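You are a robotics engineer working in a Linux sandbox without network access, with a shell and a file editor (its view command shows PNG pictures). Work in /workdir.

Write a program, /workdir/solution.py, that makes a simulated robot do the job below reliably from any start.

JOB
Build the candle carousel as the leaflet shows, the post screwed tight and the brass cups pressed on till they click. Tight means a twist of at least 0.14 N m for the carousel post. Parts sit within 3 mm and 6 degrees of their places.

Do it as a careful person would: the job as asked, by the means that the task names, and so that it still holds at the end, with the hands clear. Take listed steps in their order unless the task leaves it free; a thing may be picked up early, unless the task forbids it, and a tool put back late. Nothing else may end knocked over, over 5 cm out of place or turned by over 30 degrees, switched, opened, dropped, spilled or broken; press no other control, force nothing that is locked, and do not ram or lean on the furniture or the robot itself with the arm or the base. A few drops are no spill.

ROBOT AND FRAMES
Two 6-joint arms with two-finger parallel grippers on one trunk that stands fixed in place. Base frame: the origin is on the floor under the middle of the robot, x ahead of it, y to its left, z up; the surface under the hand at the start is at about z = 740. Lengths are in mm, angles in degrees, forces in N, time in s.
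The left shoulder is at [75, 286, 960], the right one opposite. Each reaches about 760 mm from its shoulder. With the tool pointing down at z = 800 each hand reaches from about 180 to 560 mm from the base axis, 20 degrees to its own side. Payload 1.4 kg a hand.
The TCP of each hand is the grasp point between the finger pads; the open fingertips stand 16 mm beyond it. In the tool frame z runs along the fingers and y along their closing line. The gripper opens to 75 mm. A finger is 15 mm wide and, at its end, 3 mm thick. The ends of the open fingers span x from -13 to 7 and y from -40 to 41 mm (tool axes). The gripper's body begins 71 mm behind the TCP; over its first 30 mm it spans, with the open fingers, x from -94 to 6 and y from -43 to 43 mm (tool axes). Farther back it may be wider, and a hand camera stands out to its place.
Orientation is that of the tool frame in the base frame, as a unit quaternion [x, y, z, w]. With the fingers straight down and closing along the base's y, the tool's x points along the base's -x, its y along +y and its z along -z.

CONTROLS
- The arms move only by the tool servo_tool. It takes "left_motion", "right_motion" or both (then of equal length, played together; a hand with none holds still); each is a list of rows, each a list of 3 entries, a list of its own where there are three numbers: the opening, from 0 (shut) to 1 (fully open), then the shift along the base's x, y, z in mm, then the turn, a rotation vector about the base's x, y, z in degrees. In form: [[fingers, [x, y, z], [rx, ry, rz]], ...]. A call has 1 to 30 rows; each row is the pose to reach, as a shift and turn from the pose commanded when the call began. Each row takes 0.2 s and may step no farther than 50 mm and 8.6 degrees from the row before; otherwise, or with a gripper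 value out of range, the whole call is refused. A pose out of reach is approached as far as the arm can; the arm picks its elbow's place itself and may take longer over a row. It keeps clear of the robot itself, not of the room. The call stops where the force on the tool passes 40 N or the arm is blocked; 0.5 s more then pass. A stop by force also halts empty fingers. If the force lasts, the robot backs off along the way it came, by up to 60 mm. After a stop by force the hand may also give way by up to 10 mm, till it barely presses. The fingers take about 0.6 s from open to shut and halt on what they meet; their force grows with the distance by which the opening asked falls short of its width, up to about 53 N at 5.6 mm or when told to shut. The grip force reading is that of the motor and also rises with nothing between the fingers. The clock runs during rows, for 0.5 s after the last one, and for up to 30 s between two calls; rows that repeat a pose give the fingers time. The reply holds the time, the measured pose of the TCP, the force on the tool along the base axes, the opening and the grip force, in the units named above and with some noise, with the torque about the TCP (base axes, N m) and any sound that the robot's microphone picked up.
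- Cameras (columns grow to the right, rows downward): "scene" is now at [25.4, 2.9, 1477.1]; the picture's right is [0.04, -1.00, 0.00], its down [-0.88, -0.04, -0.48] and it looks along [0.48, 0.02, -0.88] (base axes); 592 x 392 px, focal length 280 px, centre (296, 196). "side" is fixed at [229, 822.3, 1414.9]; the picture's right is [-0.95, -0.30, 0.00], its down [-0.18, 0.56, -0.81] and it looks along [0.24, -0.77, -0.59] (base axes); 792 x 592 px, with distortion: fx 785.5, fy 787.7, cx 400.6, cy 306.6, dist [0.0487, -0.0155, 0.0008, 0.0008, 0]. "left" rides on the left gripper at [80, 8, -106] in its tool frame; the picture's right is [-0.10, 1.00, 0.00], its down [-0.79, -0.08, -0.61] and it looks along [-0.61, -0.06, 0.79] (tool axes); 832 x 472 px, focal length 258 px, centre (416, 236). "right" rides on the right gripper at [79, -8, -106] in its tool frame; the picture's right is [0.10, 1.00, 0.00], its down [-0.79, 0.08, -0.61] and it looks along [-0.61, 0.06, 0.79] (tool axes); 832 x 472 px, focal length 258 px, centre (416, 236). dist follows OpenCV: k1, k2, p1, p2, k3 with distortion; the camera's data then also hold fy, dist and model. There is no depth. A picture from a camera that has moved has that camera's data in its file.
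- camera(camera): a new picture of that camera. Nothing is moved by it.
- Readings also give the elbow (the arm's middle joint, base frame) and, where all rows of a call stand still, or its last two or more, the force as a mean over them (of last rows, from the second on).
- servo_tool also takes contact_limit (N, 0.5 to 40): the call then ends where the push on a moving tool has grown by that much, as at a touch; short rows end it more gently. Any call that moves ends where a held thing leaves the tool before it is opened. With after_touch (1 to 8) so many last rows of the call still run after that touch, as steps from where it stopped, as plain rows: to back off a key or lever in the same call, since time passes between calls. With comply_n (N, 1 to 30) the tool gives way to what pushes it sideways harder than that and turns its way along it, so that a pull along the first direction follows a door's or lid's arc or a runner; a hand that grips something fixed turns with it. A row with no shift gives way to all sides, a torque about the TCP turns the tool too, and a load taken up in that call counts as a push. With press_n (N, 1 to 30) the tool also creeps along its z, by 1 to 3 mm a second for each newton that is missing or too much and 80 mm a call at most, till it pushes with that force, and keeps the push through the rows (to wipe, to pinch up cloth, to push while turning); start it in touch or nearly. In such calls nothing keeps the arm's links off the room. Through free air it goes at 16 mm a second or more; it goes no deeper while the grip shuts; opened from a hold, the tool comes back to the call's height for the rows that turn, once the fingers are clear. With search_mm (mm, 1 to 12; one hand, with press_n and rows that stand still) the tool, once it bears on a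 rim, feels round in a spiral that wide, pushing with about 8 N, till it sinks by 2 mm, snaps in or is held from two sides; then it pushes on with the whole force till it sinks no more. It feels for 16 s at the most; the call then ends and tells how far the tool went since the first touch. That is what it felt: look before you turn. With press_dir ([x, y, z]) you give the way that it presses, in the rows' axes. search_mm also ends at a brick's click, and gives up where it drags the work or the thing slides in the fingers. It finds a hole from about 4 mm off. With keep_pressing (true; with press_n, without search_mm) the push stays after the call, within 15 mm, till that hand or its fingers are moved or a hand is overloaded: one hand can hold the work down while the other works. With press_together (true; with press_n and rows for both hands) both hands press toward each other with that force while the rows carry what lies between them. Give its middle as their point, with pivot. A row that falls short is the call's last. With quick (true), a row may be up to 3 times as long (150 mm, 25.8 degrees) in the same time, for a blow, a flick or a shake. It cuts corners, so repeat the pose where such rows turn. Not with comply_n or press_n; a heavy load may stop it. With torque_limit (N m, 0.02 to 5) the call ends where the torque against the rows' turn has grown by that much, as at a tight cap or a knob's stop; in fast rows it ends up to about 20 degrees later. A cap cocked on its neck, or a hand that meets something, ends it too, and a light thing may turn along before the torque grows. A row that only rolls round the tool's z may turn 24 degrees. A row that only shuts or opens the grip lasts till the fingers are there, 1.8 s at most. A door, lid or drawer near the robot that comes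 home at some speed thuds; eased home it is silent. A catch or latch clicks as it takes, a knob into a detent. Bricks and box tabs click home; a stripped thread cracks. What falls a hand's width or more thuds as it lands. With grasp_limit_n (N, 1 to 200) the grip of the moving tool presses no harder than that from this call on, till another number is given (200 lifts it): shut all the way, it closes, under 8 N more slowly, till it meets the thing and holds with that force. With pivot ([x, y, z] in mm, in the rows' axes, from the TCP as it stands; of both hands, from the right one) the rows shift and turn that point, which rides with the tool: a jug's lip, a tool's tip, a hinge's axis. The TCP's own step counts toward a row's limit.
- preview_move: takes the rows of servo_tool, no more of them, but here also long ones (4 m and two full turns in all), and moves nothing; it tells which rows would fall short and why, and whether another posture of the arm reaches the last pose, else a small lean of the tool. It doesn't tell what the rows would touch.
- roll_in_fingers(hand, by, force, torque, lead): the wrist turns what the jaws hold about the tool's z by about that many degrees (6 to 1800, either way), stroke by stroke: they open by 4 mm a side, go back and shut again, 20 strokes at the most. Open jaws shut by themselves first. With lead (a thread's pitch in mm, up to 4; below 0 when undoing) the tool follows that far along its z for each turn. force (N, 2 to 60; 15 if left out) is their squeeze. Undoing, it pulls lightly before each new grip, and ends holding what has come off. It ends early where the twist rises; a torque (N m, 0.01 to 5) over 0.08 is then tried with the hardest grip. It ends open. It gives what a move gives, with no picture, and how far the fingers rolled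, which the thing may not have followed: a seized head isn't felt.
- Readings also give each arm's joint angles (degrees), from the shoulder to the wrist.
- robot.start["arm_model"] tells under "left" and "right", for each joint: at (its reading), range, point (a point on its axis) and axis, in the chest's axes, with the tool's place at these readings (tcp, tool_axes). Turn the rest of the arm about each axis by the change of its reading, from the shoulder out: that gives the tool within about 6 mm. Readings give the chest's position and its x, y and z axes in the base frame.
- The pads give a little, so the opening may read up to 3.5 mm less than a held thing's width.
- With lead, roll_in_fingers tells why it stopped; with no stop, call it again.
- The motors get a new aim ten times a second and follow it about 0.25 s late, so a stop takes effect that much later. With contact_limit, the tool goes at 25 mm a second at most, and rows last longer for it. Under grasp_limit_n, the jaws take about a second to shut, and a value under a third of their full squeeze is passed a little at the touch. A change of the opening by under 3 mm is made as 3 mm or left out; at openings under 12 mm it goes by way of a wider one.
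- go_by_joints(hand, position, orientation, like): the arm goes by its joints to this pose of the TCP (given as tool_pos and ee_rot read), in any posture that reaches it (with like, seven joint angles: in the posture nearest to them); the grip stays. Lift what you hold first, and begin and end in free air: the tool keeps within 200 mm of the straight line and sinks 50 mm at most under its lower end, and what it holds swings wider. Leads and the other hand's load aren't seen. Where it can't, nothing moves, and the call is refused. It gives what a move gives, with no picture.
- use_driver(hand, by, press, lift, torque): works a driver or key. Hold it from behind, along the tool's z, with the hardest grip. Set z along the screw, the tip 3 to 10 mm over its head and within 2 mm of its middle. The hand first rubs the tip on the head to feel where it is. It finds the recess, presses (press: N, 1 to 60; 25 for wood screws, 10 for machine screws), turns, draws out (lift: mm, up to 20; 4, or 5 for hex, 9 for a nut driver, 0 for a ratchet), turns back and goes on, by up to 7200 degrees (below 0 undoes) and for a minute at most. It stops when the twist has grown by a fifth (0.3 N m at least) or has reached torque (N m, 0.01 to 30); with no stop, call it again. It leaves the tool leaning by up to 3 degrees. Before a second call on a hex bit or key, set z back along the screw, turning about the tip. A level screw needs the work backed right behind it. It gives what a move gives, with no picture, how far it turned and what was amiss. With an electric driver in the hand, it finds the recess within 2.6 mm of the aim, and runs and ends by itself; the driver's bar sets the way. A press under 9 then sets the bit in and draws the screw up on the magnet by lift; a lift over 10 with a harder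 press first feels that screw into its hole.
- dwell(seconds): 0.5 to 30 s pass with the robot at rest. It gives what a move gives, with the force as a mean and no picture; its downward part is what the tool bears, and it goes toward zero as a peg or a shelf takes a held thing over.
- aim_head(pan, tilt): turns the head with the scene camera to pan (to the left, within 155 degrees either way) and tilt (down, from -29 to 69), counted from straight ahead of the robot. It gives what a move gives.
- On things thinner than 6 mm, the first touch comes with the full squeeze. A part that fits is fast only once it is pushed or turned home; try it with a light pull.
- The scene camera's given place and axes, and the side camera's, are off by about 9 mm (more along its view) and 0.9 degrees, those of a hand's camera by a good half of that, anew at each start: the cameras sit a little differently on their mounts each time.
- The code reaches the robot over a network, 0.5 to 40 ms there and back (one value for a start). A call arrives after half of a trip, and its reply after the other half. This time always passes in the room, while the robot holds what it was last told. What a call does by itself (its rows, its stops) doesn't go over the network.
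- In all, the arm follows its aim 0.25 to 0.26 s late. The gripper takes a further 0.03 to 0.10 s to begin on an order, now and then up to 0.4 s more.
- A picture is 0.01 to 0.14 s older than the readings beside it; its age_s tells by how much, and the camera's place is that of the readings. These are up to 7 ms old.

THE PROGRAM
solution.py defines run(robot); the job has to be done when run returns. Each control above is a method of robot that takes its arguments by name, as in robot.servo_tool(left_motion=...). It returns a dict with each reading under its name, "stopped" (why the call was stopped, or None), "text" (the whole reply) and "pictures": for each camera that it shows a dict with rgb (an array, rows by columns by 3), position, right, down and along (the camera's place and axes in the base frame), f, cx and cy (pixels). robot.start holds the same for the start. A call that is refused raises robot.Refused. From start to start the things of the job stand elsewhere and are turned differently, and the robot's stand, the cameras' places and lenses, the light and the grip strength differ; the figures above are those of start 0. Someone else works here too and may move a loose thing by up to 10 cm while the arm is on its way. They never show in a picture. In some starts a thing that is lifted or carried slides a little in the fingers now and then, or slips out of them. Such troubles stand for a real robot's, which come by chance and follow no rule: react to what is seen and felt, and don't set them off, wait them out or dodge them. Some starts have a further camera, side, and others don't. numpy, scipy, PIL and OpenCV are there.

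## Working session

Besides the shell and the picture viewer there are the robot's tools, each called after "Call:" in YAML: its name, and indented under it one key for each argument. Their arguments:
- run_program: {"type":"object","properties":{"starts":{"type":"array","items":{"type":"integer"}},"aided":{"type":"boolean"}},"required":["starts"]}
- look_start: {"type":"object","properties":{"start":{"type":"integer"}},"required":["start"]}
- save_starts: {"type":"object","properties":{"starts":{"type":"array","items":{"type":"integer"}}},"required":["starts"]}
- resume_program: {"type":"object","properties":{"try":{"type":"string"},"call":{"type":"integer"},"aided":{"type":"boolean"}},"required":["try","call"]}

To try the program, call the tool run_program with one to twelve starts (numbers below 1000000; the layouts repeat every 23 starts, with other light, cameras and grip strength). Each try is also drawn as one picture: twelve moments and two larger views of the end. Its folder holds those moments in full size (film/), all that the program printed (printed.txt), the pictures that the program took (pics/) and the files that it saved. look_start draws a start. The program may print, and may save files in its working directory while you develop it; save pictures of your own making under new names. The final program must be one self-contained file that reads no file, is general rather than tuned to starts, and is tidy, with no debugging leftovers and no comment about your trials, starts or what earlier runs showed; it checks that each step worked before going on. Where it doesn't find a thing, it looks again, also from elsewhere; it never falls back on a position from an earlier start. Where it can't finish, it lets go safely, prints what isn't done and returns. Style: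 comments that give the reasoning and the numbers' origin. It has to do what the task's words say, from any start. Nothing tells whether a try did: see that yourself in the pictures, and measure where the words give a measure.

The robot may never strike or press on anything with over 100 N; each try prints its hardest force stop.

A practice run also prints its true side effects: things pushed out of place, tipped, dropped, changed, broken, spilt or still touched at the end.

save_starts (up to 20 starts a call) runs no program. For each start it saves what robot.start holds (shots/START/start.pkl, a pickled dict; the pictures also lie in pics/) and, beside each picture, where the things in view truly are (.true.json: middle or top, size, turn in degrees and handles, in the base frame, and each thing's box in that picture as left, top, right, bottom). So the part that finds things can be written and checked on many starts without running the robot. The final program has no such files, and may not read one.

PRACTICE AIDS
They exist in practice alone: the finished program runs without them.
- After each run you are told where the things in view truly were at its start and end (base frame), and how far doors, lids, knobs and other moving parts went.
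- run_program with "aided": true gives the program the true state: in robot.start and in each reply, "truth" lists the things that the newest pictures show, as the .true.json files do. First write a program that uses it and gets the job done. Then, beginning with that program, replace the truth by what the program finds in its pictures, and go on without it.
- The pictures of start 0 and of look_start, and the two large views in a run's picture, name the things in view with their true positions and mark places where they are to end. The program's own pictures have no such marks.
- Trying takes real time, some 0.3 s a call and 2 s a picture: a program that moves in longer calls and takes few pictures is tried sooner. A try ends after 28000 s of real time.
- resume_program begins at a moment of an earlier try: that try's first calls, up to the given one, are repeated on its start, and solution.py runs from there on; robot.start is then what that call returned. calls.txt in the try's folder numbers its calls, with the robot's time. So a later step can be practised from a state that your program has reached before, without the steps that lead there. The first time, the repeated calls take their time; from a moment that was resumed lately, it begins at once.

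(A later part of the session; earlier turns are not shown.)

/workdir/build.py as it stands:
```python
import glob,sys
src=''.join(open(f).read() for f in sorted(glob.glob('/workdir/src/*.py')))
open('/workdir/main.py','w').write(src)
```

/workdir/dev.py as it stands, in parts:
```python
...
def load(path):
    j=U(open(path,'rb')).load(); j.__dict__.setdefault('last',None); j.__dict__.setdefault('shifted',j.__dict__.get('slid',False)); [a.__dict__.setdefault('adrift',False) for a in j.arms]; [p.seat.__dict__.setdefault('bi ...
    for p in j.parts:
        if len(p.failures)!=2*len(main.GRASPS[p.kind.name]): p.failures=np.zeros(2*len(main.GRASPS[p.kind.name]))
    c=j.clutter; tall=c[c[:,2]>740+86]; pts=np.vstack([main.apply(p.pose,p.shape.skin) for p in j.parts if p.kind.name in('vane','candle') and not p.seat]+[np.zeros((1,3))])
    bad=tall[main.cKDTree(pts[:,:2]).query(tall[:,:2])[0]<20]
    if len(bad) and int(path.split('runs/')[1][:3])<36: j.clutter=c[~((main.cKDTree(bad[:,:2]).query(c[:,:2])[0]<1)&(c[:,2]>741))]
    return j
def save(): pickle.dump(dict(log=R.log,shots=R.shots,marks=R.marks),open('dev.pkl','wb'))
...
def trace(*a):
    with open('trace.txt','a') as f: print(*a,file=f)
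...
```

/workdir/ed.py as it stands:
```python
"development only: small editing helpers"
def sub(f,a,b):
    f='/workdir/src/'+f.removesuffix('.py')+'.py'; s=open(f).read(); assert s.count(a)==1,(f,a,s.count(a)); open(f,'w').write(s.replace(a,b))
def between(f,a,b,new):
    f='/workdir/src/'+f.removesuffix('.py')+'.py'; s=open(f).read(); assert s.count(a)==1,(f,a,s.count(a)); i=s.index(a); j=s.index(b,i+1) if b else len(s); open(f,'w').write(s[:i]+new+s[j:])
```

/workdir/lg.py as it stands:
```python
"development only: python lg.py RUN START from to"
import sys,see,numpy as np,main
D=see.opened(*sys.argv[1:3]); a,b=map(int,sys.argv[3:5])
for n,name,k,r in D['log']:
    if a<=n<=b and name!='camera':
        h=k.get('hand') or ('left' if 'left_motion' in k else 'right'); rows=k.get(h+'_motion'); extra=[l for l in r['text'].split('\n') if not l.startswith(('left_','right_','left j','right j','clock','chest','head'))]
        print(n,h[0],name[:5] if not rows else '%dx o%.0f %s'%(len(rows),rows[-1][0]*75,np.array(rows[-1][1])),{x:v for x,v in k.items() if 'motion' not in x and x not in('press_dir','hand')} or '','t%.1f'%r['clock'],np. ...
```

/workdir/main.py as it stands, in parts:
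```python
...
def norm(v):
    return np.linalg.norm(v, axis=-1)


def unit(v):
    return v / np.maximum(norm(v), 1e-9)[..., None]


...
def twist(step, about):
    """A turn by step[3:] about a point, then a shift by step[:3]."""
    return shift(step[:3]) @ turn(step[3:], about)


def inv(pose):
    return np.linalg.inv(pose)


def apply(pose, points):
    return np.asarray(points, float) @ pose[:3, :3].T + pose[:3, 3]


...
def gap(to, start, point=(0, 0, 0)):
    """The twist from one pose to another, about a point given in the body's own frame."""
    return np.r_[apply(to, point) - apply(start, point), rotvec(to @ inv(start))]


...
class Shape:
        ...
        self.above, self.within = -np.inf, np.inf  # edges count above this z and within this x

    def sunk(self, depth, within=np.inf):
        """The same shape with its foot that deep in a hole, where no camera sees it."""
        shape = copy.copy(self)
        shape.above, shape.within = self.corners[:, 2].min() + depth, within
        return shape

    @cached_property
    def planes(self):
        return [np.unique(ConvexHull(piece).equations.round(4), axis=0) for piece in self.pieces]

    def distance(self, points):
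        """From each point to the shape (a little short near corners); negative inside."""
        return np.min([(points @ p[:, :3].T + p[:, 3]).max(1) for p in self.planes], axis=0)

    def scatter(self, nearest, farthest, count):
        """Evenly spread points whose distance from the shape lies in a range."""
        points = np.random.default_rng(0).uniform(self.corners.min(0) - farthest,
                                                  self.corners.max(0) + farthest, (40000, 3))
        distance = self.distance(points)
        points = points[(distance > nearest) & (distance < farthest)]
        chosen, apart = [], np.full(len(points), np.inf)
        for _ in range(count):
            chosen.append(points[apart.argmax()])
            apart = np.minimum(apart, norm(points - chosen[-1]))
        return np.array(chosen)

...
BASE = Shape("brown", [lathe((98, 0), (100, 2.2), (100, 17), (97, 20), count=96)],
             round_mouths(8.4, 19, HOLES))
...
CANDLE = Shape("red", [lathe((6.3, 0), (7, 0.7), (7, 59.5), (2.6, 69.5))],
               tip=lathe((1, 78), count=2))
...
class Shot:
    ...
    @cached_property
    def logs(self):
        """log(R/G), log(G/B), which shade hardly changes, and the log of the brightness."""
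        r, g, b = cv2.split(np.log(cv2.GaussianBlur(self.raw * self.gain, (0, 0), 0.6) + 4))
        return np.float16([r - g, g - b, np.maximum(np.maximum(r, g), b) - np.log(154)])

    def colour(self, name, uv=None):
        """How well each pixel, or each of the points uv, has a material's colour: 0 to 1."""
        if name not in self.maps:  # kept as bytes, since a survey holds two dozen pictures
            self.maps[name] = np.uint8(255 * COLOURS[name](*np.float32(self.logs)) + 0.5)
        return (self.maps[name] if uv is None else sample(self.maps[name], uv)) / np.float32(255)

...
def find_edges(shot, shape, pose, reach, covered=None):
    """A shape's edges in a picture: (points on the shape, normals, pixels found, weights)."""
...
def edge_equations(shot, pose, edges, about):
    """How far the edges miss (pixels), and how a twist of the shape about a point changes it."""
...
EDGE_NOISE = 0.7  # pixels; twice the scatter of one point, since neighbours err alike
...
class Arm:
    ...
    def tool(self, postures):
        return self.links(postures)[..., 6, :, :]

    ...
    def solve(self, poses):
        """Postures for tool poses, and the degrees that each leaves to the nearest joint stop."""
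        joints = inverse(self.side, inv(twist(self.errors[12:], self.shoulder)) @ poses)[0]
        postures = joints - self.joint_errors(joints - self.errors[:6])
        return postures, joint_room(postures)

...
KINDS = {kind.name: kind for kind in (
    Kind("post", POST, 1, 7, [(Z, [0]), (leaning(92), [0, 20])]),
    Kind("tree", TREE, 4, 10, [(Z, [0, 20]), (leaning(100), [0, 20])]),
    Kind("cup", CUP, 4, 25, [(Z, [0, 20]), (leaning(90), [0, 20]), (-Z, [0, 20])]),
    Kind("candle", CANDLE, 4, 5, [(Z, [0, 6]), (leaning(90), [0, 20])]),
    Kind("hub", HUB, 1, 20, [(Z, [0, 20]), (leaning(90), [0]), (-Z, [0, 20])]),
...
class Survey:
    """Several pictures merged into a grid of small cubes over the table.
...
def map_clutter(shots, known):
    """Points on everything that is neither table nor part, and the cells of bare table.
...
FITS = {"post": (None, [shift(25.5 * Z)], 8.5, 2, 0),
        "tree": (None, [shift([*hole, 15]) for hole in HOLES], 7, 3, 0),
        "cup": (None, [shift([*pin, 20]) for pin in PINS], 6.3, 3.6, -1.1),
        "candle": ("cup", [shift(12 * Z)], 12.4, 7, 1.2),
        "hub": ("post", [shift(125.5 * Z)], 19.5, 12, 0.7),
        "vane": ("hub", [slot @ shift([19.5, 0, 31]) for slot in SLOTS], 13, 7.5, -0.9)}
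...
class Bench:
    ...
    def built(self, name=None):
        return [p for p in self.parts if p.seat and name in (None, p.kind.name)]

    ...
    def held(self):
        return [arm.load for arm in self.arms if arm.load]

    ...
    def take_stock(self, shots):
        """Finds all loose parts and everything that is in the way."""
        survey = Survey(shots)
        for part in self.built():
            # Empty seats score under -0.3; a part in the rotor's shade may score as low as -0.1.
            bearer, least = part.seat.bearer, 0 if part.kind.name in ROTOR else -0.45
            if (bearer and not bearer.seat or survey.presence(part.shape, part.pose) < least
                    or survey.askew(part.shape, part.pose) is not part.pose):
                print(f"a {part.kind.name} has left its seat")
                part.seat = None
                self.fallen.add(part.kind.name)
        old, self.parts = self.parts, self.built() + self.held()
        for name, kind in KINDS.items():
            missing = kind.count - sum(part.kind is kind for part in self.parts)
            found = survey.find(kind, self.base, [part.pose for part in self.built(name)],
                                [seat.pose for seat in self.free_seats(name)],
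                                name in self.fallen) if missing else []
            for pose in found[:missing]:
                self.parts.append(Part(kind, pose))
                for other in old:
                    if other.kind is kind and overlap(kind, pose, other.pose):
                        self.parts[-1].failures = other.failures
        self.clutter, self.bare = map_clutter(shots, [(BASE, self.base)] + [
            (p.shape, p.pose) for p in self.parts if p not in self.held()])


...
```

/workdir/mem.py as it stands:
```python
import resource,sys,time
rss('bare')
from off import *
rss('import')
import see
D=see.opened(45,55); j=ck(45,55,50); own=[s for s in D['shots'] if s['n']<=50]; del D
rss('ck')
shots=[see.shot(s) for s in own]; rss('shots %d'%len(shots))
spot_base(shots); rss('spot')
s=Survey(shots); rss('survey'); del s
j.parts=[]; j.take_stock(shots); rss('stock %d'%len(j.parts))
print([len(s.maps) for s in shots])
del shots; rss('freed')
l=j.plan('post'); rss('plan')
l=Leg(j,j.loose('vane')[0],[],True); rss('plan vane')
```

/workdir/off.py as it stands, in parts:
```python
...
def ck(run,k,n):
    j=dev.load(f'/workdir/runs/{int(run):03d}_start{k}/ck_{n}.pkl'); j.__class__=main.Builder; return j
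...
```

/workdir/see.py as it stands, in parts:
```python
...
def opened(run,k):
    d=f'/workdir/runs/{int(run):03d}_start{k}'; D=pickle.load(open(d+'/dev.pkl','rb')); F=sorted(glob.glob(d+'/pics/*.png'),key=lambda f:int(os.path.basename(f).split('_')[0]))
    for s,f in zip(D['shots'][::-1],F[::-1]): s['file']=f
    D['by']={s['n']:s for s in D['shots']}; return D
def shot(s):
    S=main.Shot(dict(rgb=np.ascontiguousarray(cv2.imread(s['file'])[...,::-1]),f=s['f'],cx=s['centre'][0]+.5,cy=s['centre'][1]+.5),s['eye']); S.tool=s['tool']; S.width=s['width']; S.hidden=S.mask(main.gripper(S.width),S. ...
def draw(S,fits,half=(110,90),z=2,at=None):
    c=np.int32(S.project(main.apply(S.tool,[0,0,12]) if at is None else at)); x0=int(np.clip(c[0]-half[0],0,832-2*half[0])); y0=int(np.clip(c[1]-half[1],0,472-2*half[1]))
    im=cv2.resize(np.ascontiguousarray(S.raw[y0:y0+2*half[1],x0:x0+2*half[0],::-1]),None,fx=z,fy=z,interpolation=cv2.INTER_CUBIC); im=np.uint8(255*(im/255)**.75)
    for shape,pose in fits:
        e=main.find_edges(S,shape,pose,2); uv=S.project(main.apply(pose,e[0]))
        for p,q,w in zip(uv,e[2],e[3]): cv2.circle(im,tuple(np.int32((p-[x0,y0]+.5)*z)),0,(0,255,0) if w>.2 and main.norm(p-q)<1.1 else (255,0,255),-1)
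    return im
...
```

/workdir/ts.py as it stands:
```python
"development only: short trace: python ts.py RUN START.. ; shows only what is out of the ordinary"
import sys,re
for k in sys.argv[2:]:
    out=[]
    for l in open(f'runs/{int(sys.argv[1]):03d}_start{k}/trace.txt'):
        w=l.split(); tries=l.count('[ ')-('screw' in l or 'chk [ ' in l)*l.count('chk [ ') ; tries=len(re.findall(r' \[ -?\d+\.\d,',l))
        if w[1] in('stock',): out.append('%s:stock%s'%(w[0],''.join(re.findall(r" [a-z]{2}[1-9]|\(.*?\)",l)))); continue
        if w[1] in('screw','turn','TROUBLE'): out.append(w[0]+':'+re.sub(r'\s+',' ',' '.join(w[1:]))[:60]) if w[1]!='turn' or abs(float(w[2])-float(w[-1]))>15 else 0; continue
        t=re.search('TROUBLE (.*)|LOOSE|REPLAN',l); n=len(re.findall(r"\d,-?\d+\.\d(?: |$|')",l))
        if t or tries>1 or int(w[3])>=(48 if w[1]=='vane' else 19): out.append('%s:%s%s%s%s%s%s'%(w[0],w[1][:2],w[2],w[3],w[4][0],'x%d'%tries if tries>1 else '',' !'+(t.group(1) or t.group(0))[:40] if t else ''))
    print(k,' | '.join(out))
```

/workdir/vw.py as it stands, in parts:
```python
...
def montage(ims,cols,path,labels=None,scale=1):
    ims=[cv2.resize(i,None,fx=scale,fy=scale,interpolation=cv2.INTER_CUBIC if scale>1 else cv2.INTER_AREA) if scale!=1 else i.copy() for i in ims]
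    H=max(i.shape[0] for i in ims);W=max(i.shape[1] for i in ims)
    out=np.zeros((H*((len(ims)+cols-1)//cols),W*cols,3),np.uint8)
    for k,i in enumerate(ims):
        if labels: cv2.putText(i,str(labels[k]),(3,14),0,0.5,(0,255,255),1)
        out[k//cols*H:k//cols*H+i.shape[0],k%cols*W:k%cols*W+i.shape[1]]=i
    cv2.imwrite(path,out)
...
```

```bash
cd /workdir && export OMP_NUM_THREADS=1 OPENBLAS_NUM_THREADS=1 && cp -r src src_045 && python - <<'E'
from ed import *
sub('c_vision','''    @cached_property
    def logs(self):
        """log(R/G), log(G/B), which shade hardly changes, and the log of the brightness."""
        r, g, b = cv2.split(np.log(cv2.GaussianBlur(self.raw * self.gain, (0, 0), 0.6) + 4))
        return np.float16([r - g, g - b, np.maximum(np.maximum(r, g), b) - np.log(154)])
''','''    def logs(self):
        """log(R/G), log(G/B), which shade hardly changes, and the log of the brightness."""
        r, g, b = cv2.split(np.log(cv2.GaussianBlur(self.raw * self.gain, (0, 0), 0.6) + 4))
        return r - g, g - b, np.maximum(np.maximum(r, g), b) - np.float32(np.log(154))
''')
sub('c_vision','COLOURS[name](*np.float32(self.logs))','COLOURS[name](*self.logs())')
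sub('b_shapes','''        distance = self.distance(points)
        points = points''','''        distance = np.concatenate([self.distance(some) for some in np.split(points, 20)])
        points = points''')
E
python build.py; python mem.py
cat > mem2.py <<'E'
import tracemalloc
from off import *
import see
D=see.opened(45,55); j=ck(45,55,50); own=[s for s in D['shots'] if s['n']<=50]; del D
shots=[see.shot(s) for s in own]
tracemalloc.start()
def wrap_(o,n):
    f=getattr(o,n)
    def g(*a,**k):
        c=tracemalloc.get_traced_memory()[0]; tracemalloc.reset_peak(); r=f(*a,**k); c2,p=tracemalloc.get_traced_memory(); print(n,c>>20,c2>>20,p>>20); return r
    setattr(o,n,g)
wrap_(Survey,'__init__'); wrap_(Survey,'guesses'); wrap_(main,'map_clutter')
j.parts=[]; j.take_stock(shots)
E
python mem2.py
```

```text
bare 10 peak 10 t 0
import 94 peak 93 t 1
ck 109 peak 110 t 1
shots 24 146 peak 146 t 2
spot 171 peak 181 t 3
survey 312 peak 320 t 14
stock 11 299 peak 391 t 28
[9, 9, 10, 9, 9, 9, 9, 10, 9, 10, 9, 9, 10, 10, 9, 10, 9, 10, 10, 9, 10, 9, 9, 10]
freed 299 peak 391 t 28
plan 299 peak 391 t 30
plan vane 299 peak 391 t 36
__init__ 0 112 146
guesses 112 112 145
guesses 112 112 145
guesses 117 117 150
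guesses 117 117 150
guesses 117 117 150
guesses 117 117 150
map_clutter 125 144 219
```

```bash
cd /workdir && export OMP_NUM_THREADS=1 OPENBLAS_NUM_THREADS=1 && python - <<'E'
from ed import *
sub('i_bench','''        """Finds all loose parts and everything that is in the way."""
        survey = Survey(shots)
        for part in self.built():''','''        """Finds all loose parts and everything that is in the way."""
        self.find_parts(Survey(shots))
        self.clutter, self.bare = map_clutter(shots, [(BASE, self.base)] + [
            (p.shape, p.pose) for p in self.parts if p not in self.held()])

    def find_parts(self, survey):
        for part in self.built():''')
sub('i_bench','''                        self.parts[-1].failures = other.failures
        self.clutter, self.bare = map_clutter(shots, [(BASE, self.base)] + [
            (p.shape, p.pose) for p in self.parts if p not in self.held()])
''','''                        self.parts[-1].failures = other.failures
''')
E
python build.py; python mem.py | grep stock; python ts.py 45 46 47 48 49 50 51 52 53 54 55
```

```text
stock 11 300 peak 342 t 21
46 50:stock po1 tr4 cu4 ca4 hu1 va6 | 72:screw [-0.5 -0.6 1.1] | 353:cur6=x3 | 415:car5=x4 | 536:cal5=x2 | 617:hul5= !a hub is not where it was | 651:stock hu1 va6 | 679:var19> !the fingers closed to 0.0 mm on a vane | 721:stock va6 | 721:val317> | 759:var4=x2 | 981:var5=x2 | 1046:var9= !REPLAN | 1092:val789> | 1190:stock
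47 50:stock po1 tr4 cu4 ca4 hu1 va6 | 85:screw [1.9 1.5 1.7] | 343:cur6=x2 | 445:car5=x5 | 541:car6=x2 | 608:val76> | 625:val4= !the base is not where it was | 669:stock va6 | 677:var4=x2 | 764:var4=x2 | 854:val5=x2 | 1015:TROUBLE no hand can bring a vane to its seat | 1046:stock va1 | 1063:val796> | 1096:val10=x2 | 1171:stock
48 50:stock po1 tr4 cu4 ca4 hu1 va6 | 70:screw [ 0.7 -0.4 1.5] | 220:trr2=x6 !a tree does not go into its seat | 362:stock tr1 cu4 ca4 hu1 va6 | 448:cur4=x2 | 693:var3= !REPLAN | 770:var3= !REPLAN | 873:var4=x3 | 969:var9> !REPLAN | 1006:var4=x2 | 1063:val127> !REPLAN | 1070:val205> | 1173:var9= !REPLAN | 1177:var22> !no clear way for the right arm | 1216:stock va1 | 1241:var2= !REPLAN | 1338:stock
49 50:stock po1 tr4 cu4 ca4 hu1 va6 | 72:screw [-0.5 -0.7 0.9] | 502:var791> | 520:val4=x2 | 593:val4=x6 !a vane does not go into its seat | 769:stock va4 | 853:val231> | 946:var9> !REPLAN | 1046:stock
50 50:stock po1 tr4 cu4 ca4 hu1 va6 | 95:screw [-36.9 3.6 -2.7] | 191:screw [ 0.8 -1. 1.8] | 504:car5=x6 | 642:car26> | 658:cal5=x2 | 704:car26> | 722:cal5=x2 | 986:val2=x6 !a vane does not go into its seat | 1194:stock va3 | 1209:val3= !REPLAN | 1227:val4=x2 | 1315:var5=x3 | 1392:val107> | 1525:stock
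51 50:stock po1 tr4 cu4 ca4 hu1 va6 | 89:screw [-35. 1.3 0.4] | 187:screw [ 0.5 -0.4 2.4] | 200:trr3= !a tree is not where it was | 234:stock tr4 cu4 ca4 hu1 va6 | 417:cul4=x2 | 641:val78> | 662:val4= !REPLAN | 989:stock
52 50:stock po1 tr4 cu4 ca4 hu1 va6 | 72:screw [-32.8 -0.7 1. ] | 157:screw [-1. 0.2 1.5] | 313:cur5= !a cup slipped out of the right hand | 354:stock cu3 ca4 hu1 va6 | 354:cur4=x2 | 415:cur4=x3 | 498:cur5=x2 | 545:car5=x2 | 678:val347> | 805:var200> | 823:var4=x2 | 931:val107> | 948:var3= !REPLAN | 971:var2= !REPLAN | 1040:val107> | 1120:stock
53 50:stock po1 tr4 cu4 ca4 hu1 va6 | 76:screw [-19.9 13.1 0.4] | 155:screw [ 1.3 -0.1 1.5] | 278:trr7=x4 | 348:cur4= !a cup is not where it was | 384:stock cu4 ca4 hu1 va6 | 595:car26> | 642:car26> | 784:val78> | 903:var5=x2 | 1036:val4=x2 | 1113:stock
54 50:stock po1 tr4 cu4 ca4 hu1 va6 | 75:screw [ 1.7 -2.3 0.7] | 521:val348> | 558:var4=x2 | 621:var4=x2 | 764:var4=x2 | 830:var3=x2 | 962:stock
55 50:stock po1 tr4 cu4 ca4 hu1 va6 | 91:screw [2.4 0.8 0.9] | 522:var106> | 735:val4=x2 | 867:val14> !REPLAN | 869:val258> | 966:stock
```

```bash
cd /workdir && export OMP_NUM_THREADS=1 OPENBLAS_NUM_THREADS=1 && grep '^220 ' runs/045_start48/trace.txt; cat hd.py; python hd.py 45 48 220 330; python lg.py 45 48 222 256 80
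```

```text
220 tree r 2 =5.2 5s w28.1 -0.3,1.9,45.2' -3.2,2.5,38.6' 0.2,2.6,20.4' [ -0.1,-2.3,3.8 0.3,-2.1,2.5 0.8,-1.3,6.2' 0.7,-1.6,6.0 0.9,-1.2,6.2' 0.7,-1.3,5.9 0.5,-0.1,3.5 1.4,-1.1,3.8 0.8,0.1,3.8' 1.5,-2.5,4.4 1.1,-1.5,4.6 0.6,-1.3,4.3 ] 0.6,-1.3,4.3 1.7,-2.9,4.9 0.8,-1.9,18.0' 2.1,0.1,22.7' [ -0.1,-2.1,5.6 0.5,-1.2,5.6 0.2,0.0,4.6 0.7,-0.0,4.5' 0.8,-1.0,3.7 0.9,-1.8,3.0 0.6,-0.3,3.6' 0.0,-1.2,3.7 0.6,-0.2,3.6' 1.0,-2.0,3.3 0.4,-1.2,3.6 1.0,-1.8,3.4 ] 1.0,-1.8,3.4 0.8,-2.6,3.7 -1.1,-1.1,18.9' 0.0,0.9,18.6' [ -0.6,-0.5,8.4 -0.4,0.2,7.3 -0.4,1.6,6.1 0.1,1.8,5.9' 0.2,-1.5,3.6 0.6,-2.3,3.3 -0.3,-0.8,3.6 -0.3,0.6,3.6' 0.2,-1.0,3.7 0.3,-0.4,3.6 0.5,-0.9,3.6 ] 0.5,-0.9,3.6 0.9,-2.9,4.1 0.2,0.3,23.7' 1.0,1.7,21.6' [ 1.1,-3.1,6.5 0.5,-2.4,6.0 1.2,-1.6,5.7 0.8,-0.6,5.7' 1.7,-2.7,5.7 0.8,-2.1,5.4 0.1,-1.2,5.0 0.5,-0.5,4.8' 2.2,-2.8,3.9 0.6,-1.6,3.1 1.2,-2.1,3.0 ] 1.2,-2.1,3.0 1.8,-3.0,3.8 -0.6,-1.4,19.1' 2.7,0.7,22.6' [ -1.8,-0.2,5.8 -1.3,0.0,5.4 -1.3,0.9,4.9 -0.6,1.2,5.1' -0.7,-0.9,4.1 -0.3,-0.2,3.4 0.3,-0.6,3.7 -0.1,0.8,3.5' -0.5,-0.5,3.8 0.1,-0.8,3.4 -0.6,-0.5,3.8 ] -0.6,-0.5,3.8 0.5,-1.5,4.4 -1.1,-0.5,18.8' 0.4,3.1,22.6' [ 0.9,-5.1,7.5 0.6,-5.0,7.4 0.9,-2.9,7.6 1.1,-2.7,7.3' 1.8,-3.8,7.2 2.2,-1.8,7.4 2.9,-4.0,7.7 2.2,-1.8,7.2' 2.9,-3.8,7.2 2.4,-3.2,7.2 2.1,-2.6,7.2 ] 2.1,-2.6,7.2 2.8,-3.7,7.5 -0.6,-4.5,18.7' TROUBLE a tree does not go into its seat
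"development only: held fits in the tool frame: python hd.py RUN START from to"
from off import *
import see,sys
D=see.opened(*sys.argv[1:3]); a,b=map(int,sys.argv[3:5])
for s in D['shots']:
    if a<=s['n']<=b and s['tag']!='pictures':
        F=[f for f in s['fits'] if f['shape']==s['fits'][0]['shape']]
        def d(p): h=inv(s['tool'])@p; return '%s p%.0f r%.0f'%(h[:3,3],heading([-h[2,2],h[0,2]]),np.degrees(np.arcsin(h[1,2])))
        print(s['n'],s['tag'][:5],F[0]['shape'],'prior',d(F[0]['prior']),*['| %s %.2f/%d'%(d(f['pose']),f['share'],f['count']) for f in F])
220 insta BASE prior [ 31.7 -40.8  79.6] p4 r-0 | [ 32.  -40.8  78.9] p4 r-0 0.83/534
222 as_pl TREE prior [-20.8   0.4 102.7] p15 r-0 | [-20.9  -0.5 102.1] p15 r-0 0.90/51
225 as_pl TREE prior [-6.3 -1.  39.2] p15 r0 | [-7.8 -0.8 40.7] p15 r0 0.84/74
231 obser TREE prior [-3.2  0.  24.2] p15 r0 | [-2.7  0.  23.3] p11 r-0 0.86/50
233 obser TREE prior [-3.2  0.  24.2] p15 r0 | [-2.9 -0.1 23.3] p12 r-0 0.70/50
235 obser TREE prior [-3.2  0.  24.2] p15 r0 | [-3.  -0.1 23.4] p13 r-0 0.70/50
238 obser TREE prior [-3.  -0.1 23.4] p13 r-0 | [-3.4 -0.1 23.1] p13 r-0 0.66/50 | [-1.6 -0.2 20.1] p12 r0 0.79/47 | [-1.5 -0.2 19.8] p12 r0 0.80/49
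240 obser TREE prior [-1.5 -0.2 19.8] p12 r0 | [-1.3 -0.3 19.8] p12 r0 0.85/48
244 obser TREE prior [-1.5 -0.2 19.8] p12 r0 | [-1.2 -0.2 19.8] p11 r0 0.73/49
250 obser TREE prior [-1.5 -0.2 19.8] p12 r0 | [-1.2 -0.4 19.9] p12 r1 0.82/49
252 obser TREE prior [-1.5 -0.2 19.8] p12 r0 | [-1.2 -0.2 19.9] p12 r1 0.88/50
256 obser TREE prior [-1.5 -0.2 19.8] p12 r0 | [-1.4 -0.2 19.9] p12 r0 0.81/48
259 obser TREE prior [-1.5 -0.2 19.8] p12 r0 | [-1.2 -0.2 19.8] p12 r0 0.78/49
261 obser TREE prior [-1.5 -0.2 19.8] p12 r0 | [-1.3 -0.2 19.8] p12 r0 0.80/49
267 obser TREE prior [-1.5 -0.2 19.8] p12 r0 | [-1.3 -0.3 19.9] p12 r1 0.85/48
269 obser TREE prior [-1.5 -0.2 19.8] p12 r0 | [-1.1 -0.3 19.9] p12 r0 0.85/48
273 obser TREE prior [-1.5 -0.2 19.8] p12 r0 | [-1.5 -0.3 19.9] p12 r0 0.89/47
277 obser TREE prior [-1.5 -0.2 19.8] p12 r0 | [-1.5 -0.2 19.9] p12 r0 0.87/46
283 obser TREE prior [-1.5 -0.2 19.8] p12 r0 | [-1.2 -0.3 20. ] p12 r1 0.79/48
285 obser TREE prior [-1.5 -0.2 19.8] p12 r0 | [-1.  -0.2 20. ] p11 r0 0.88/49
289 obser TREE prior [-1.5 -0.2 19.8] p12 r0 | [-1.5 -0.2 19.9] p12 r0 0.87/46
293 obser TREE prior [-1.5 -0.2 19.8] p12 r0 | [-1.4 -0.4 19.9] p12 r1 0.89/47
299 obser TREE prior [-1.5 -0.2 19.8] p12 r0 | [-1.2 -0.3 20. ] p12 r1 0.85/47
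301 obser TREE prior [-1.5 -0.2 19.8] p12 r0 | [-1.2 -0.3 20. ] p12 r1 0.82/50
305 obser TREE prior [-1.5 -0.2 19.8] p12 r0 | [-1.5 -0.3 19.8] p12 r0 0.85/46
309 obser TREE prior [-1.5 -0.2 19.8] p12 r0 | [-1.4 -0.2 19.9] p12 r0 0.87/46
315 obser TREE prior [-1.5 -0.2 19.8] p12 r0 | [-1.3 -0.3 20. ] p12 r1 0.88/48
317 obser TREE prior [-1.5 -0.2 19.8] p12 r0 | [-0.8 -0.2 20. ] p11 r0 0.84/49
321 obser TREE prior [-1.5 -0.2 19.8] p12 r0 | [-1.4 -0.4 19.9] p12 r0 0.96/47
325 obser TREE prior [-1.5 -0.2 19.8] p12 r0 | [-1.5 -0.3 19.9] p12 r0 0.87/47
223 r 2x o42 [  0.9   0.3 -14.4]  t426.6 [ 558.  -338.1  830.9] F [6.3 0.8 0.2] Mz -0.02 w 42.6 
224 r 4x o42 [ -0.7  -0.3 -50.8] {'contact_limit': 20} t429.4 [ 556.5 -338.9  779.7] F [-3.5 -1.3 -0.8] Mz 0.03 w 42.6 
226 r 5x o42 [  0.1   0.2 -15.6] {'contact_limit': 20} t431.6 [ 557.2 -338.7  764.8] F [-2.   0.8  0. ] Mz -0.01 w 42.6 
227 r 2x o42 [ 0.2  1.1 -0.4]  t432.8 [ 558.1 -337.9  763.9] F [-2.  -1.6 -0.4] Mz -0.02 w 42.6 
228 r 2x o0 [0. 0. 0.] {'grasp_limit_n': 30} t434.6 [ 558.1 -337.4  762.9] F [-2.2  0.3  0.4] Mz 0.03 w 28.1 
229 r 3x o0 [ 0.2 -0.1 30.1]  t436.0 [ 556.1 -338.2  787.4] F [-1.  -0.2 -0.4] Mz -0.04 w 28.1 
230 r 16x o0 [-65.  277.5  32.4]  t440.3 [492.5 -58.8 825.8] F [0.2 0.3 0.2] Mz 0.03 w 28.1 
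232 r 3x o0 [ 0.4 -1.1 -1.5]  t443.1 [491.3 -61.2 819.6] F [ 2.5  2.2 -0.5] Mz 0.01 w 28.1 
234 r 3x o0 [  2.9  -1.9 -23.7]  t445.0 [494.2 -60.8 800.7] F [-0.3  0.2  1.4] Mz 0.03 w 28.1 
236 r 6x o0 [ -0.6  -2.8 -15.8]  t447.3 [493.7 -64.  784.2] F [-4.8 -4.7 -0.1] Mz 0.01 w 28.1 
237 r 3x o0 [ 0.2  0.8 -2.8]  t448.6 [494.1 -63.8 782.9] F [-1.9 -0.8  0.9] Mz -0.04 w 28.1 
239 r 3x o0 [-1.6  1.7 -1.3]  t450.7 [493.8 -62.6 782.7] F [-2.3 -1.8  1.4] Mz -0.01 w 28.1 
241 r 3x o0 [-1.5  1.8 -0.3]  t452.6 [493.1 -61.4 782.3] F [ 0.6 -0.9  0.4] Mz 0.01 w 28.1 
242 r 3x o0 [ 1.7  2.7 -0.3]  t454.1 [493.  -60.1 780. ] F [-3.2 -2.9  1.2] Mz -0.01 w 28.1 
243 r 3x o0 [ 0.2 -2.5 -5.2]  t455.4 [493.8 -61.1 780.2] F [0.9 1.1 4.4] Mz -0.02 w 28.1 
245 r 3x o0 [ 0.8 -3.7  3.2]  t457.3 [494.3 -62.4 780.6] F [1.3 1.8 1.6] Mz -0.03 w 28.1 
246 r 3x o0 [-1.3  3.1  0.4]  t458.6 [494.  -61.4 780.9] F [3.6 2.1 1.4] Mz 0.05 w 28.1 
247 r 3x o0 [-2.9 -0.6  0.4]  t460.0 [493.4 -61.2 780.6] F [1.3 0.7 1.2] Mz 0.0 w 28.1 
248 r 1x o0 [ 4.  -2.3  1.6]  t461.1 [494.5 -62.8 781.1] F [4.  4.7 0.7] Mz -0.06 w 28.1 
249 r 5x o0 [ 0.6  0.2 22.1]  t463.0 [494.  -64.3 795.1] F [ 0.5  0.  -0.5] Mz 0.01 w 28.1 
251 r 3x o0 [-0.5  1.8 -2.8]  t465.4 [495.3 -62.2 799.6] F [-0.6 -0.5  0.1] Mz 0.01 w 28.1 
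253 r 6x o0 [ -2.6  -0.4 -18.2]  t468.1 [492.9 -62.7 782.4] F [-3.8 -3.2  2.1] Mz 0.01 w 28.1 
254 r 3x o0 [ 0.5  1.1 -1.1]  t469.4 [493.5 -61.8 782.4] F [-1.5 -1.6  1.6] Mz -0.04 w 28.1 
255 r 3x o0 [-1.   1.9  0. ]  t470.8 [493.2 -60.6 781.5] F [-0.1 -1.3 -0.1] Mz 0.02 w 28.1 
```

```bash
cd /workdir && export OMP_NUM_THREADS=1 OPENBLAS_NUM_THREADS=1 && python see.py 45 48 231 235 238 244 250 267 h=55 z=4 c=3
```

```text
(no output)
```

View /workdir/v/a.png

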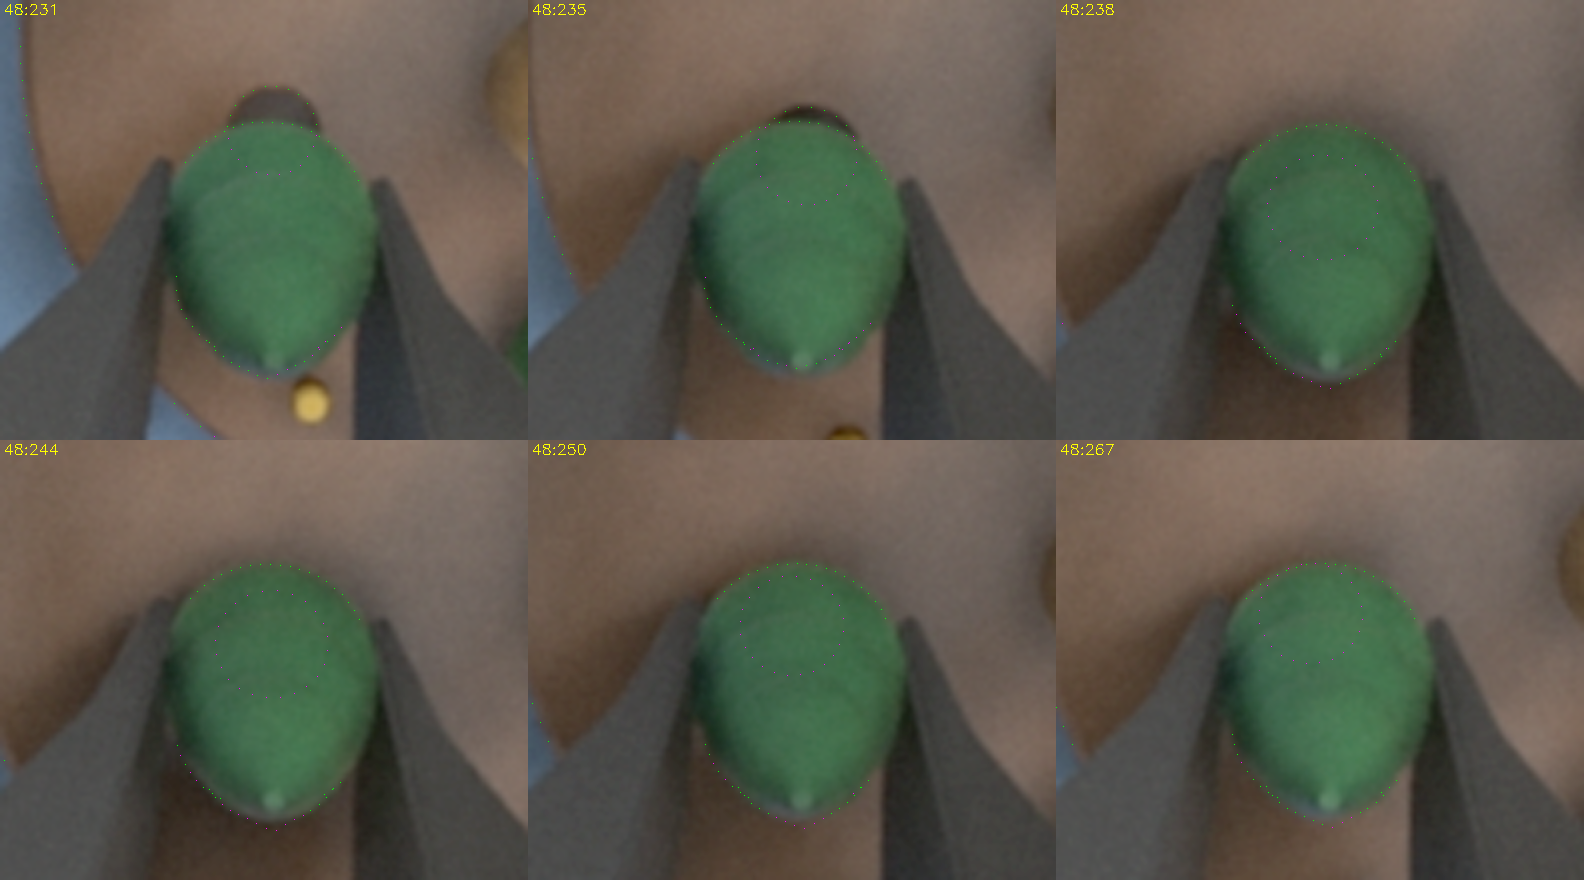

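```bash
cd /workdir && export OMP_NUM_THREADS=1 OPENBLAS_NUM_THREADS=1 && cat > hb.py <<'E'
"development only: collect carries that ended in a seat: python hb.py RUN START.."
from off import *
import see,sys,pickle,re
out=[]
NAME=dict(tree='TREE',cup='CUP',candle='CANDLE',hub='HUB',vane='VANE',post='POST')
for k in sys.argv[2:]:
    run=sys.argv[1]; D=see.opened(run,k); L=[l for l in open(f'runs/{int(run):03d}_start{k}/trace.txt')]
    ns=[int(l.split()[0]) for l in L]+[10**6]
    for l,a,b in zip(L,ns,ns[1:]):
        w=l.split()
        if w[1] not in NAME or 'chk' not in l or 'LOOSE' in l or 'TROUBLE' in l: continue
        S=[s for s in D['shots'] if a<s['n']<=b and s['tag']=='observe']
        if not S: continue
        bearer,homes=FITS[w[1]][:2]
        for s in S:
            held=[f for f in s['fits'] if f['shape']==NAME[w[1]]]
            want={None:'BASE','cup':'CUP','post':'POST','hub':'SLOTTED_HUB'}[bearer]
            B=max([f for f in s['fits'] if f['shape']==want],key=lambda f:f['share'])['pose']
            s['seat']=min((B@h for h in homes),key=lambda p:norm((p-held[0]['pose'])[:2,3])); s['held']=held
        out.append(dict(kind=w[1],k=k,n=a,grasp=int(w[3]),shots=S,tries=len(re.findall(r' \[ -?\d+\.\d,',l))))
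pickle.dump(out,open(f'carries_{run}.pkl','wb')); print(len(out))
E
python hb.py 45 46 47 48 49 50 51 52 53 54 55
cat > hb2.py <<'E'
from off import *
import pickle,see,sys,types
C=pickle.load(open('carries_45.pkl','rb'))
for kind in ('tree','cup','candle','hub','vane'):
    R=[]
    for c in C:
        if c['kind']!=kind: continue
        last=c['shots'][-1]; g0=inv(c['shots'][0]['tool'])@c['shots'][0]['held'][0]['prior']
        sight=(last['seat']-last['eye'])[:3,3]; h=unit(sight[:2])
        e=lambda held:((last['tool']@held-last['seat'])[:2,3]@h)
        wide=[s['n'] for s,t in zip(c['shots'],c['shots'][1:]) if len(s['held'])>1 and s['held'][0]['share']+.12<max(f['share'] for f in s['held'][1:])]
        R.append((e(g0),e(inv(c['shots'][0]['tool'])@c['shots'][0]['held'][0]['pose']),e(inv(last['tool'])@last['held'][0]['pose']),c['tries'],len(wide)))
        if wide: print('  ',kind,c['k'],c['n'],'g',c['grasp'],np.array(R[-1]),wide)
    R=np.array(R); print(kind,len(R),'median',np.median(R,0),'sd',1.48*np.median(abs(R-np.median(R,0)),0),'tries',R[:,3].mean())
E
python hb2.py
```

```text
200
tree 40 median [ 0.1 -0.1 -0.3  1.   0. ] sd [0.5 0.4 0.4 0.  0. ] tries 1.075
   cup 48 448 g 4 [-1.8 -0.8 -0.3  2.   1. ] [480]
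   cup 52 415 g 4 [-2.  -1.8 -1.8  3.   1. ] [425]
cup 40 median [-1.6 -1.2 -1.4  1.   0. ] sd [0.8 0.6 0.5 0.  0. ] tries 1.225
   candle 46 415 g 5 [-0.3 -1.  -2.9  4.   1. ] [428]
   candle 46 536 g 5 [-1.6 -1.9  1.4  2.   1. ] [557]
   candle 46 580 g 6 [-0.3  0.3  2.8  1.   1. ] [594]
   candle 47 445 g 5 [3.8 2.  4.7 5.  2. ] [463, 471]
   candle 48 593 g 5 [4.3 1.8 2.2 1.  1. ] [613]
   candle 49 371 g 4 [ 0.2 -0.4  0.6  1.   1. ] [384]
   candle 49 423 g 4 [-0.1 -2.6 -1.9  1.   1. ] [433]
   candle 50 504 g 5 [ 1.6  0.9 -1.7  6.   2. ] [516, 556]
   candle 50 658 g 5 [-1.3 -1.1  1.5  2.   1. ] [681]
   candle 50 722 g 5 [-1.2 -0.3  3.3  2.   3. ] [736, 740, 744]
   candle 52 545 g 5 [-0.8 -1.2 -1.4  2.   1. ] [557]
   candle 53 613 g 5 [-1.3 -1.2  1.9  1.   2. ] [626, 634]
   candle 54 386 g 4 [5.3 2.4 1.8 1.  1. ] [401]
   candle 55 392 g 5 [ 2.1  0.  -1.1  1.   1. ] [405]
   candle 55 468 g 5 [2.5 1.2 3.9 1.  1. ] [478]
candle 40 median [2.6 0.8 1.4 1.  0. ] sd [1.9 1.2 1.1 0.  0. ] tries 1.425
hub 10 median [-0.2  0.1  0.2  1.   0. ] sd [0.4 0.5 0.4 0.  0. ] tries 1.0
   vane 46 835 g 4 [-1.1 -1.3 -1.7  1.   1. ] [856]
   vane 47 1096 g 10 [-1.6 -1.6 -1.6  2.   1. ] [1107]
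   vane 48 873 g 4 [-2.  -2.4 -1.4  3.   1. ] [909]
   vane 48 1280 g 2 [ 0.4 -0.7 -0.5  1.   1. ] [1298]
   vane 49 567 g 3 [ 0.3 -0.3 -1.3  1.   1. ] [582]
   vane 49 769 g 4 [3.1 3.  0.1 1.  1. ] [772]
   vane 55 599 g 4 [-0.3 -0.7 -0.9  1.   1. ] [614]
   vane 55 828 g 4 [-3.1 -2.9 -2.8  1.   1. ] [850]
   vane 55 908 g 4 [-2.2 -1.8 -1.9  1.   1. ] [929]
vane 60 median [-1.8 -1.6 -1.6  1.   0. ] sd [1.3 1.2 1.1 0.  0. ] tries 1.35
```

```bash
cd /workdir && export OMP_NUM_THREADS=1 OPENBLAS_NUM_THREADS=1 && cat > hb3.py <<'E'
from off import *
import pickle,see,sys,types
C=pickle.load(open('carries_45.pkl','rb'))
def fit(shot,shape,prior,spread,reaches,start,axes,blur):
    st=np.kron(np.eye(2),axes[:3,:3])/np.asarray(spread,float); st=st@st.T
    S=np.zeros((7,7)); S[:6,:6]=st; S[6,6]=1/blur**2; pose=start; b=0
    for reach in reaches:
        e=find_edges(shot,shape,pose,reach)
        for width in (reach/2,reach/3,reach/4):
            about=apply(pose,shape.middle); miss,slope=edge_equations(shot,pose,e,about); miss=miss+b; slope=np.c_[slope,np.ones(len(miss))]
            w=e[3]/(1+(miss/width)**2)**2/EDGE_NOISE**2
            step=np.linalg.solve(slope.T*w@slope+S,S@np.r_[gap(prior,pose,shape.middle),-b]-slope.T@(w*miss))
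            pose=twist(step[:6],about)@pose; b+=step[6]
    return pose,b,((abs(miss)<1.1)&(e[3]>.2)).sum()/max(len(miss),20)
V=[(sp,bl) for sp in ([0.8,0.5,0.8,0.7,2,0.7],[1.5,0.5,1.5,0.7,2,0.7],[3,0.5,3,0.7,3,0.7]) for bl in (0.01,0.4)]
for kind in sys.argv[1:]:
    R=[]
    for c in C:
        if c['kind']!=kind or len(c['shots'])<3: continue
        last=c['shots'][-1]; g0=inv(c['shots'][0]['tool'])@c['shots'][0]['held'][0]['prior']
        sight=(last['seat']-last['eye'])[:3,3]; h=unit(sight[:2])
        e=lambda held:((last['tool']@held-last['seat'])[:2,3]@h)
        S=[see.shot(s) for s in c['shots'][:2]]; row=[]
        for sp,bl in V:
            held=g0
            for s in S:
                p,b,sh=fit(s,KINDS[kind].shape,s.tool@g0,sp,(5,3,2,2),s.tool@held,s.tool,bl); held=inv(s.tool)@p
            row.append((e(held),b,sh))
        R.append(row)
    R=np.array(R); np.save(f'hb3_{kind}.npy',R)
    for v,r in zip(V,R.swapaxes(0,1)): print(kind,v,'median %.2f mad %.2f sd %.2f'%(np.median(r[:,0]),1.48*np.median(abs(r[:,0]-np.median(r[:,0]))),r[:,0].std()),'bias %.2f+-%.2f share %.2f min %.2f'%(r[:,1].mean(),r[:,1].std(),r[:,2].mean(),r[:,2].min()))
E
(python hb3.py tree cup hub > o1.txt &  python hb3.py candle vane > o2.txt; wait); cat o1.txt o2.txt
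```

```text
tree ([0.8, 0.5, 0.8, 0.7, 2, 0.7], 0.01) median -0.09 mad 0.39 sd 0.74 bias 0.00+-0.00 share 0.85 min 0.67
tree ([0.8, 0.5, 0.8, 0.7, 2, 0.7], 0.4) median 0.17 mad 0.45 sd 0.77 bias 0.21+-0.17 share 0.90 min 0.73
tree ([1.5, 0.5, 1.5, 0.7, 2, 0.7], 0.01) median -0.28 mad 0.45 sd 0.78 bias 0.00+-0.00 share 0.88 min 0.68
tree ([1.5, 0.5, 1.5, 0.7, 2, 0.7], 0.4) median 0.04 mad 0.41 sd 0.94 bias 0.18+-0.15 share 0.90 min 0.73
tree ([3, 0.5, 3, 0.7, 3, 0.7], 0.01) median -0.74 mad 0.38 sd 1.14 bias 0.00+-0.00 share 0.89 min 0.72
tree ([3, 0.5, 3, 0.7, 3, 0.7], 0.4) median -0.31 mad 0.44 sd 1.38 bias 0.19+-0.13 share 0.89 min 0.72
cup ([0.8, 0.5, 0.8, 0.7, 2, 0.7], 0.01) median -1.27 mad 0.52 sd 0.52 bias -0.00+-0.00 share 0.90 min 0.00
cup ([0.8, 0.5, 0.8, 0.7, 2, 0.7], 0.4) median -1.47 mad 0.59 sd 0.55 bias -0.16+-0.14 share 0.91 min 0.00
cup ([1.5, 0.5, 1.5, 0.7, 2, 0.7], 0.01) median -1.16 mad 0.52 sd 0.58 bias -0.00+-0.00 share 0.90 min 0.08
cup ([1.5, 0.5, 1.5, 0.7, 2, 0.7], 0.4) median -1.29 mad 0.43 sd 0.55 bias -0.13+-0.14 share 0.91 min 0.05
cup ([3, 0.5, 3, 0.7, 3, 0.7], 0.01) median -0.92 mad 0.52 sd 0.62 bias -0.00+-0.00 share 0.93 min 0.71
cup ([3, 0.5, 3, 0.7, 3, 0.7], 0.4) median -1.05 mad 0.48 sd 0.59 bias -0.08+-0.10 share 0.93 min 0.72
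hub ([0.8, 0.5, 0.8, 0.7, 2, 0.7], 0.01) median 0.19 mad 0.43 sd 0.74 bias -0.00+-0.00 share 0.97 min 0.94
hub ([0.8, 0.5, 0.8, 0.7, 2, 0.7], 0.4) median -0.01 mad 0.80 sd 0.88 bias -0.14+-0.17 share 0.97 min 0.92
hub ([1.5, 0.5, 1.5, 0.7, 2, 0.7], 0.01) median 0.35 mad 0.40 sd 0.69 bias -0.00+-0.00 share 0.97 min 0.94
hub ([1.5, 0.5, 1.5, 0.7, 2, 0.7], 0.4) median 0.12 mad 0.50 sd 0.75 bias -0.08+-0.09 share 0.98 min 0.94
hub ([3, 0.5, 3, 0.7, 3, 0.7], 0.01) median 0.41 mad 0.45 sd 0.68 bias -0.00+-0.00 share 0.97 min 0.94
hub ([3, 0.5, 3, 0.7, 3, 0.7], 0.4) median 0.27 mad 0.44 sd 0.69 bias -0.03+-0.03 share 0.97 min 0.94
candle ([0.8, 0.5, 0.8, 0.7, 2, 0.7], 0.01) median 0.78 mad 1.24 sd 1.31 bias 0.00+-0.00 share 0.76 min 0.38
candle ([0.8, 0.5, 0.8, 0.7, 2, 0.7], 0.4) median 1.14 mad 1.13 sd 1.39 bias 0.04+-0.39 share 0.77 min 0.43
candle ([1.5, 0.5, 1.5, 0.7, 2, 0.7], 0.01) median 0.80 mad 1.48 sd 1.70 bias 0.00+-0.00 share 0.78 min 0.36
candle ([1.5, 0.5, 1.5, 0.7, 2, 0.7], 0.4) median 1.23 mad 1.33 sd 1.48 bias 0.02+-0.38 share 0.80 min 0.44
candle ([3, 0.5, 3, 0.7, 3, 0.7], 0.01) median 0.62 mad 2.22 sd 2.25 bias 0.00+-0.00 share 0.80 min 0.39
candle ([3, 0.5, 3, 0.7, 3, 0.7], 0.4) median 0.78 mad 1.54 sd 2.17 bias -0.05+-0.36 share 0.82 min 0.56
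vane ([0.8, 0.5, 0.8, 0.7, 2, 0.7], 0.01) median -1.66 mad 1.20 sd 1.20 bias -0.00+-0.00 share 0.85 min 0.53
vane ([0.8, 0.5, 0.8, 0.7, 2, 0.7], 0.4) median -1.57 mad 1.14 sd 1.24 bias -0.02+-0.16 share 0.85 min 0.50
vane ([1.5, 0.5, 1.5, 0.7, 2, 0.7], 0.01) median -1.56 mad 1.00 sd 1.10 bias -0.00+-0.00 share 0.87 min 0.53
vane ([1.5, 0.5, 1.5, 0.7, 2, 0.7], 0.4) median -1.63 mad 1.02 sd 1.17 bias -0.04+-0.12 share 0.87 min 0.50
vane ([3, 0.5, 3, 0.7, 3, 0.7], 0.01) median -1.40 mad 0.90 sd 1.02 bias -0.00+-0.00 share 0.87 min 0.49
vane ([3, 0.5, 3, 0.7, 3, 0.7], 0.4) median -1.68 mad 0.89 sd 1.11 bias -0.05+-0.10 share 0.87 min 0.50
```

```bash
cd /workdir && export OMP_NUM_THREADS=1 OPENBLAS_NUM_THREADS=1 && cat > hb4.py <<'E'
from off import *
import pickle,see,sys,vw
C=[c for c in pickle.load(open('carries_45.pkl','rb')) if c['kind']=='candle' and len(c['shots'])>=3]
R=np.load('hb3_candle.npy')
for c,r in zip(C,R): print(c['k'],c['n'],c['grasp'],c['tries'],'err %.1f'%r[0,0],'bias %.2f'%r[1,1],'share %.2f %.2f'%(r[0,2],r[5,2]),'first %.2f'%c['shots'][0]['held'][0]['share'], c['shots'][0]['held'][0]['count'])
o=R[:,0,2].argsort()[:6]; ims=[]; lab=[]
for i in o:
    s=C[i]['shots'][1]; S=see.shot(s); ims.append(see.draw(S,[(CANDLE,s['held'][0]['pose'])],(50,70),4,at=apply(s['held'][0]['pose'],CANDLE.middle))); lab.append('%s:%d'%(C[i]['k'],s['n']))
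vw.montage(ims,3,'v/a.png',lab)
E
python hb4.py
```

```text
46 415 5 4 err -0.5 bias -0.39 share 0.56 0.56 first 0.58 31
46 495 4 1 err 0.7 bias 0.32 share 0.86 0.93 first 0.93 28
46 536 5 2 err -1.8 bias 0.32 share 0.82 0.84 first 0.80 44
46 580 6 1 err 0.3 bias -0.38 share 0.58 0.66 first 0.58 33
47 395 4 1 err 1.7 bias 0.70 share 0.87 0.92 first 0.87 38
47 421 4 1 err 1.8 bias 0.46 share 0.86 0.83 first 0.83 36
47 445 5 5 err 1.9 bias 0.14 share 0.79 0.79 first 0.78 41
47 541 6 2 err 4.5 bias -0.18 share 0.79 0.73 first 0.68 47
48 541 4 1 err 2.0 bias -0.27 share 0.91 0.83 first 0.86 35
48 568 4 1 err 1.1 bias 0.58 share 0.80 0.76 first 0.76 34
48 593 5 1 err 1.6 bias 0.57 share 0.78 0.82 first 0.87 45
48 620 5 1 err 1.7 bias -0.06 share 0.74 0.70 first 0.83 42
49 371 4 1 err -0.0 bias -0.39 share 0.38 0.70 first 0.40 40
49 396 4 1 err 0.8 bias -0.39 share 0.90 0.90 first 0.93 40
49 423 4 1 err -1.7 bias 0.13 share 0.47 0.77 first 0.55 42
49 448 5 1 err 0.1 bias 0.25 share 0.85 0.84 first 0.83 46
50 504 5 6 err -0.6 bias 0.43 share 0.53 0.59 first 0.38 45
50 615 5 1 err 0.1 bias 0.31 share 0.84 0.84 first 0.84 45
50 658 5 2 err -1.0 bias 0.36 share 0.83 0.79 first 0.81 48
50 722 5 2 err -0.9 bias -0.69 share 0.58 0.85 first 0.63 46
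51 510 4 1 err 1.3 bias 0.38 share 0.91 0.91 first 0.85 34
51 537 4 1 err 0.4 bias 0.38 share 0.79 0.87 first 0.87 39
51 562 5 1 err 0.8 bias -0.34 share 0.87 0.84 first 0.84 44
51 585 5 1 err 1.8 bias -0.40 share 0.88 0.92 first 0.88 49
52 545 5 2 err -0.4 bias -0.14 share 0.46 0.77 first 0.49 37
52 588 4 1 err 0.8 bias -0.12 share 0.88 0.88 first 0.88 33
52 609 5 1 err 1.2 bias -0.22 share 0.86 0.85 first 0.83 42
52 632 5 1 err 0.7 bias -0.23 share 0.85 0.85 first 0.88 40
53 544 4 1 err 0.7 bias 0.40 share 0.86 0.91 first 0.84 44
53 570 4 1 err 0.7 bias 0.38 share 0.83 0.86 first 0.83 42
53 613 5 1 err -1.3 bias -0.42 share 0.62 0.77 first 0.67 42
53 660 5 1 err 0.4 bias -0.46 share 0.82 0.79 first 0.82 38
54 386 4 1 err 2.4 bias 0.66 share 0.70 0.92 first 0.80 40
54 412 5 1 err 1.0 bias 0.59 share 0.85 0.84 first 0.73 45
54 439 5 1 err 3.2 bias -0.35 share 0.78 0.81 first 0.71 45
54 468 5 1 err 3.4 bias -0.32 share 0.91 0.85 first 0.78 45
55 392 5 1 err 0.4 bias 0.32 share 0.54 0.79 first 0.53 51
55 418 5 1 err 1.3 bias 0.32 share 0.84 0.81 first 0.55 49
55 444 5 1 err 1.9 bias -0.30 share 0.89 0.80 first 0.57 46
55 468 5 1 err 1.0 bias -0.23 share 0.65 0.93 first 0.70 43
```

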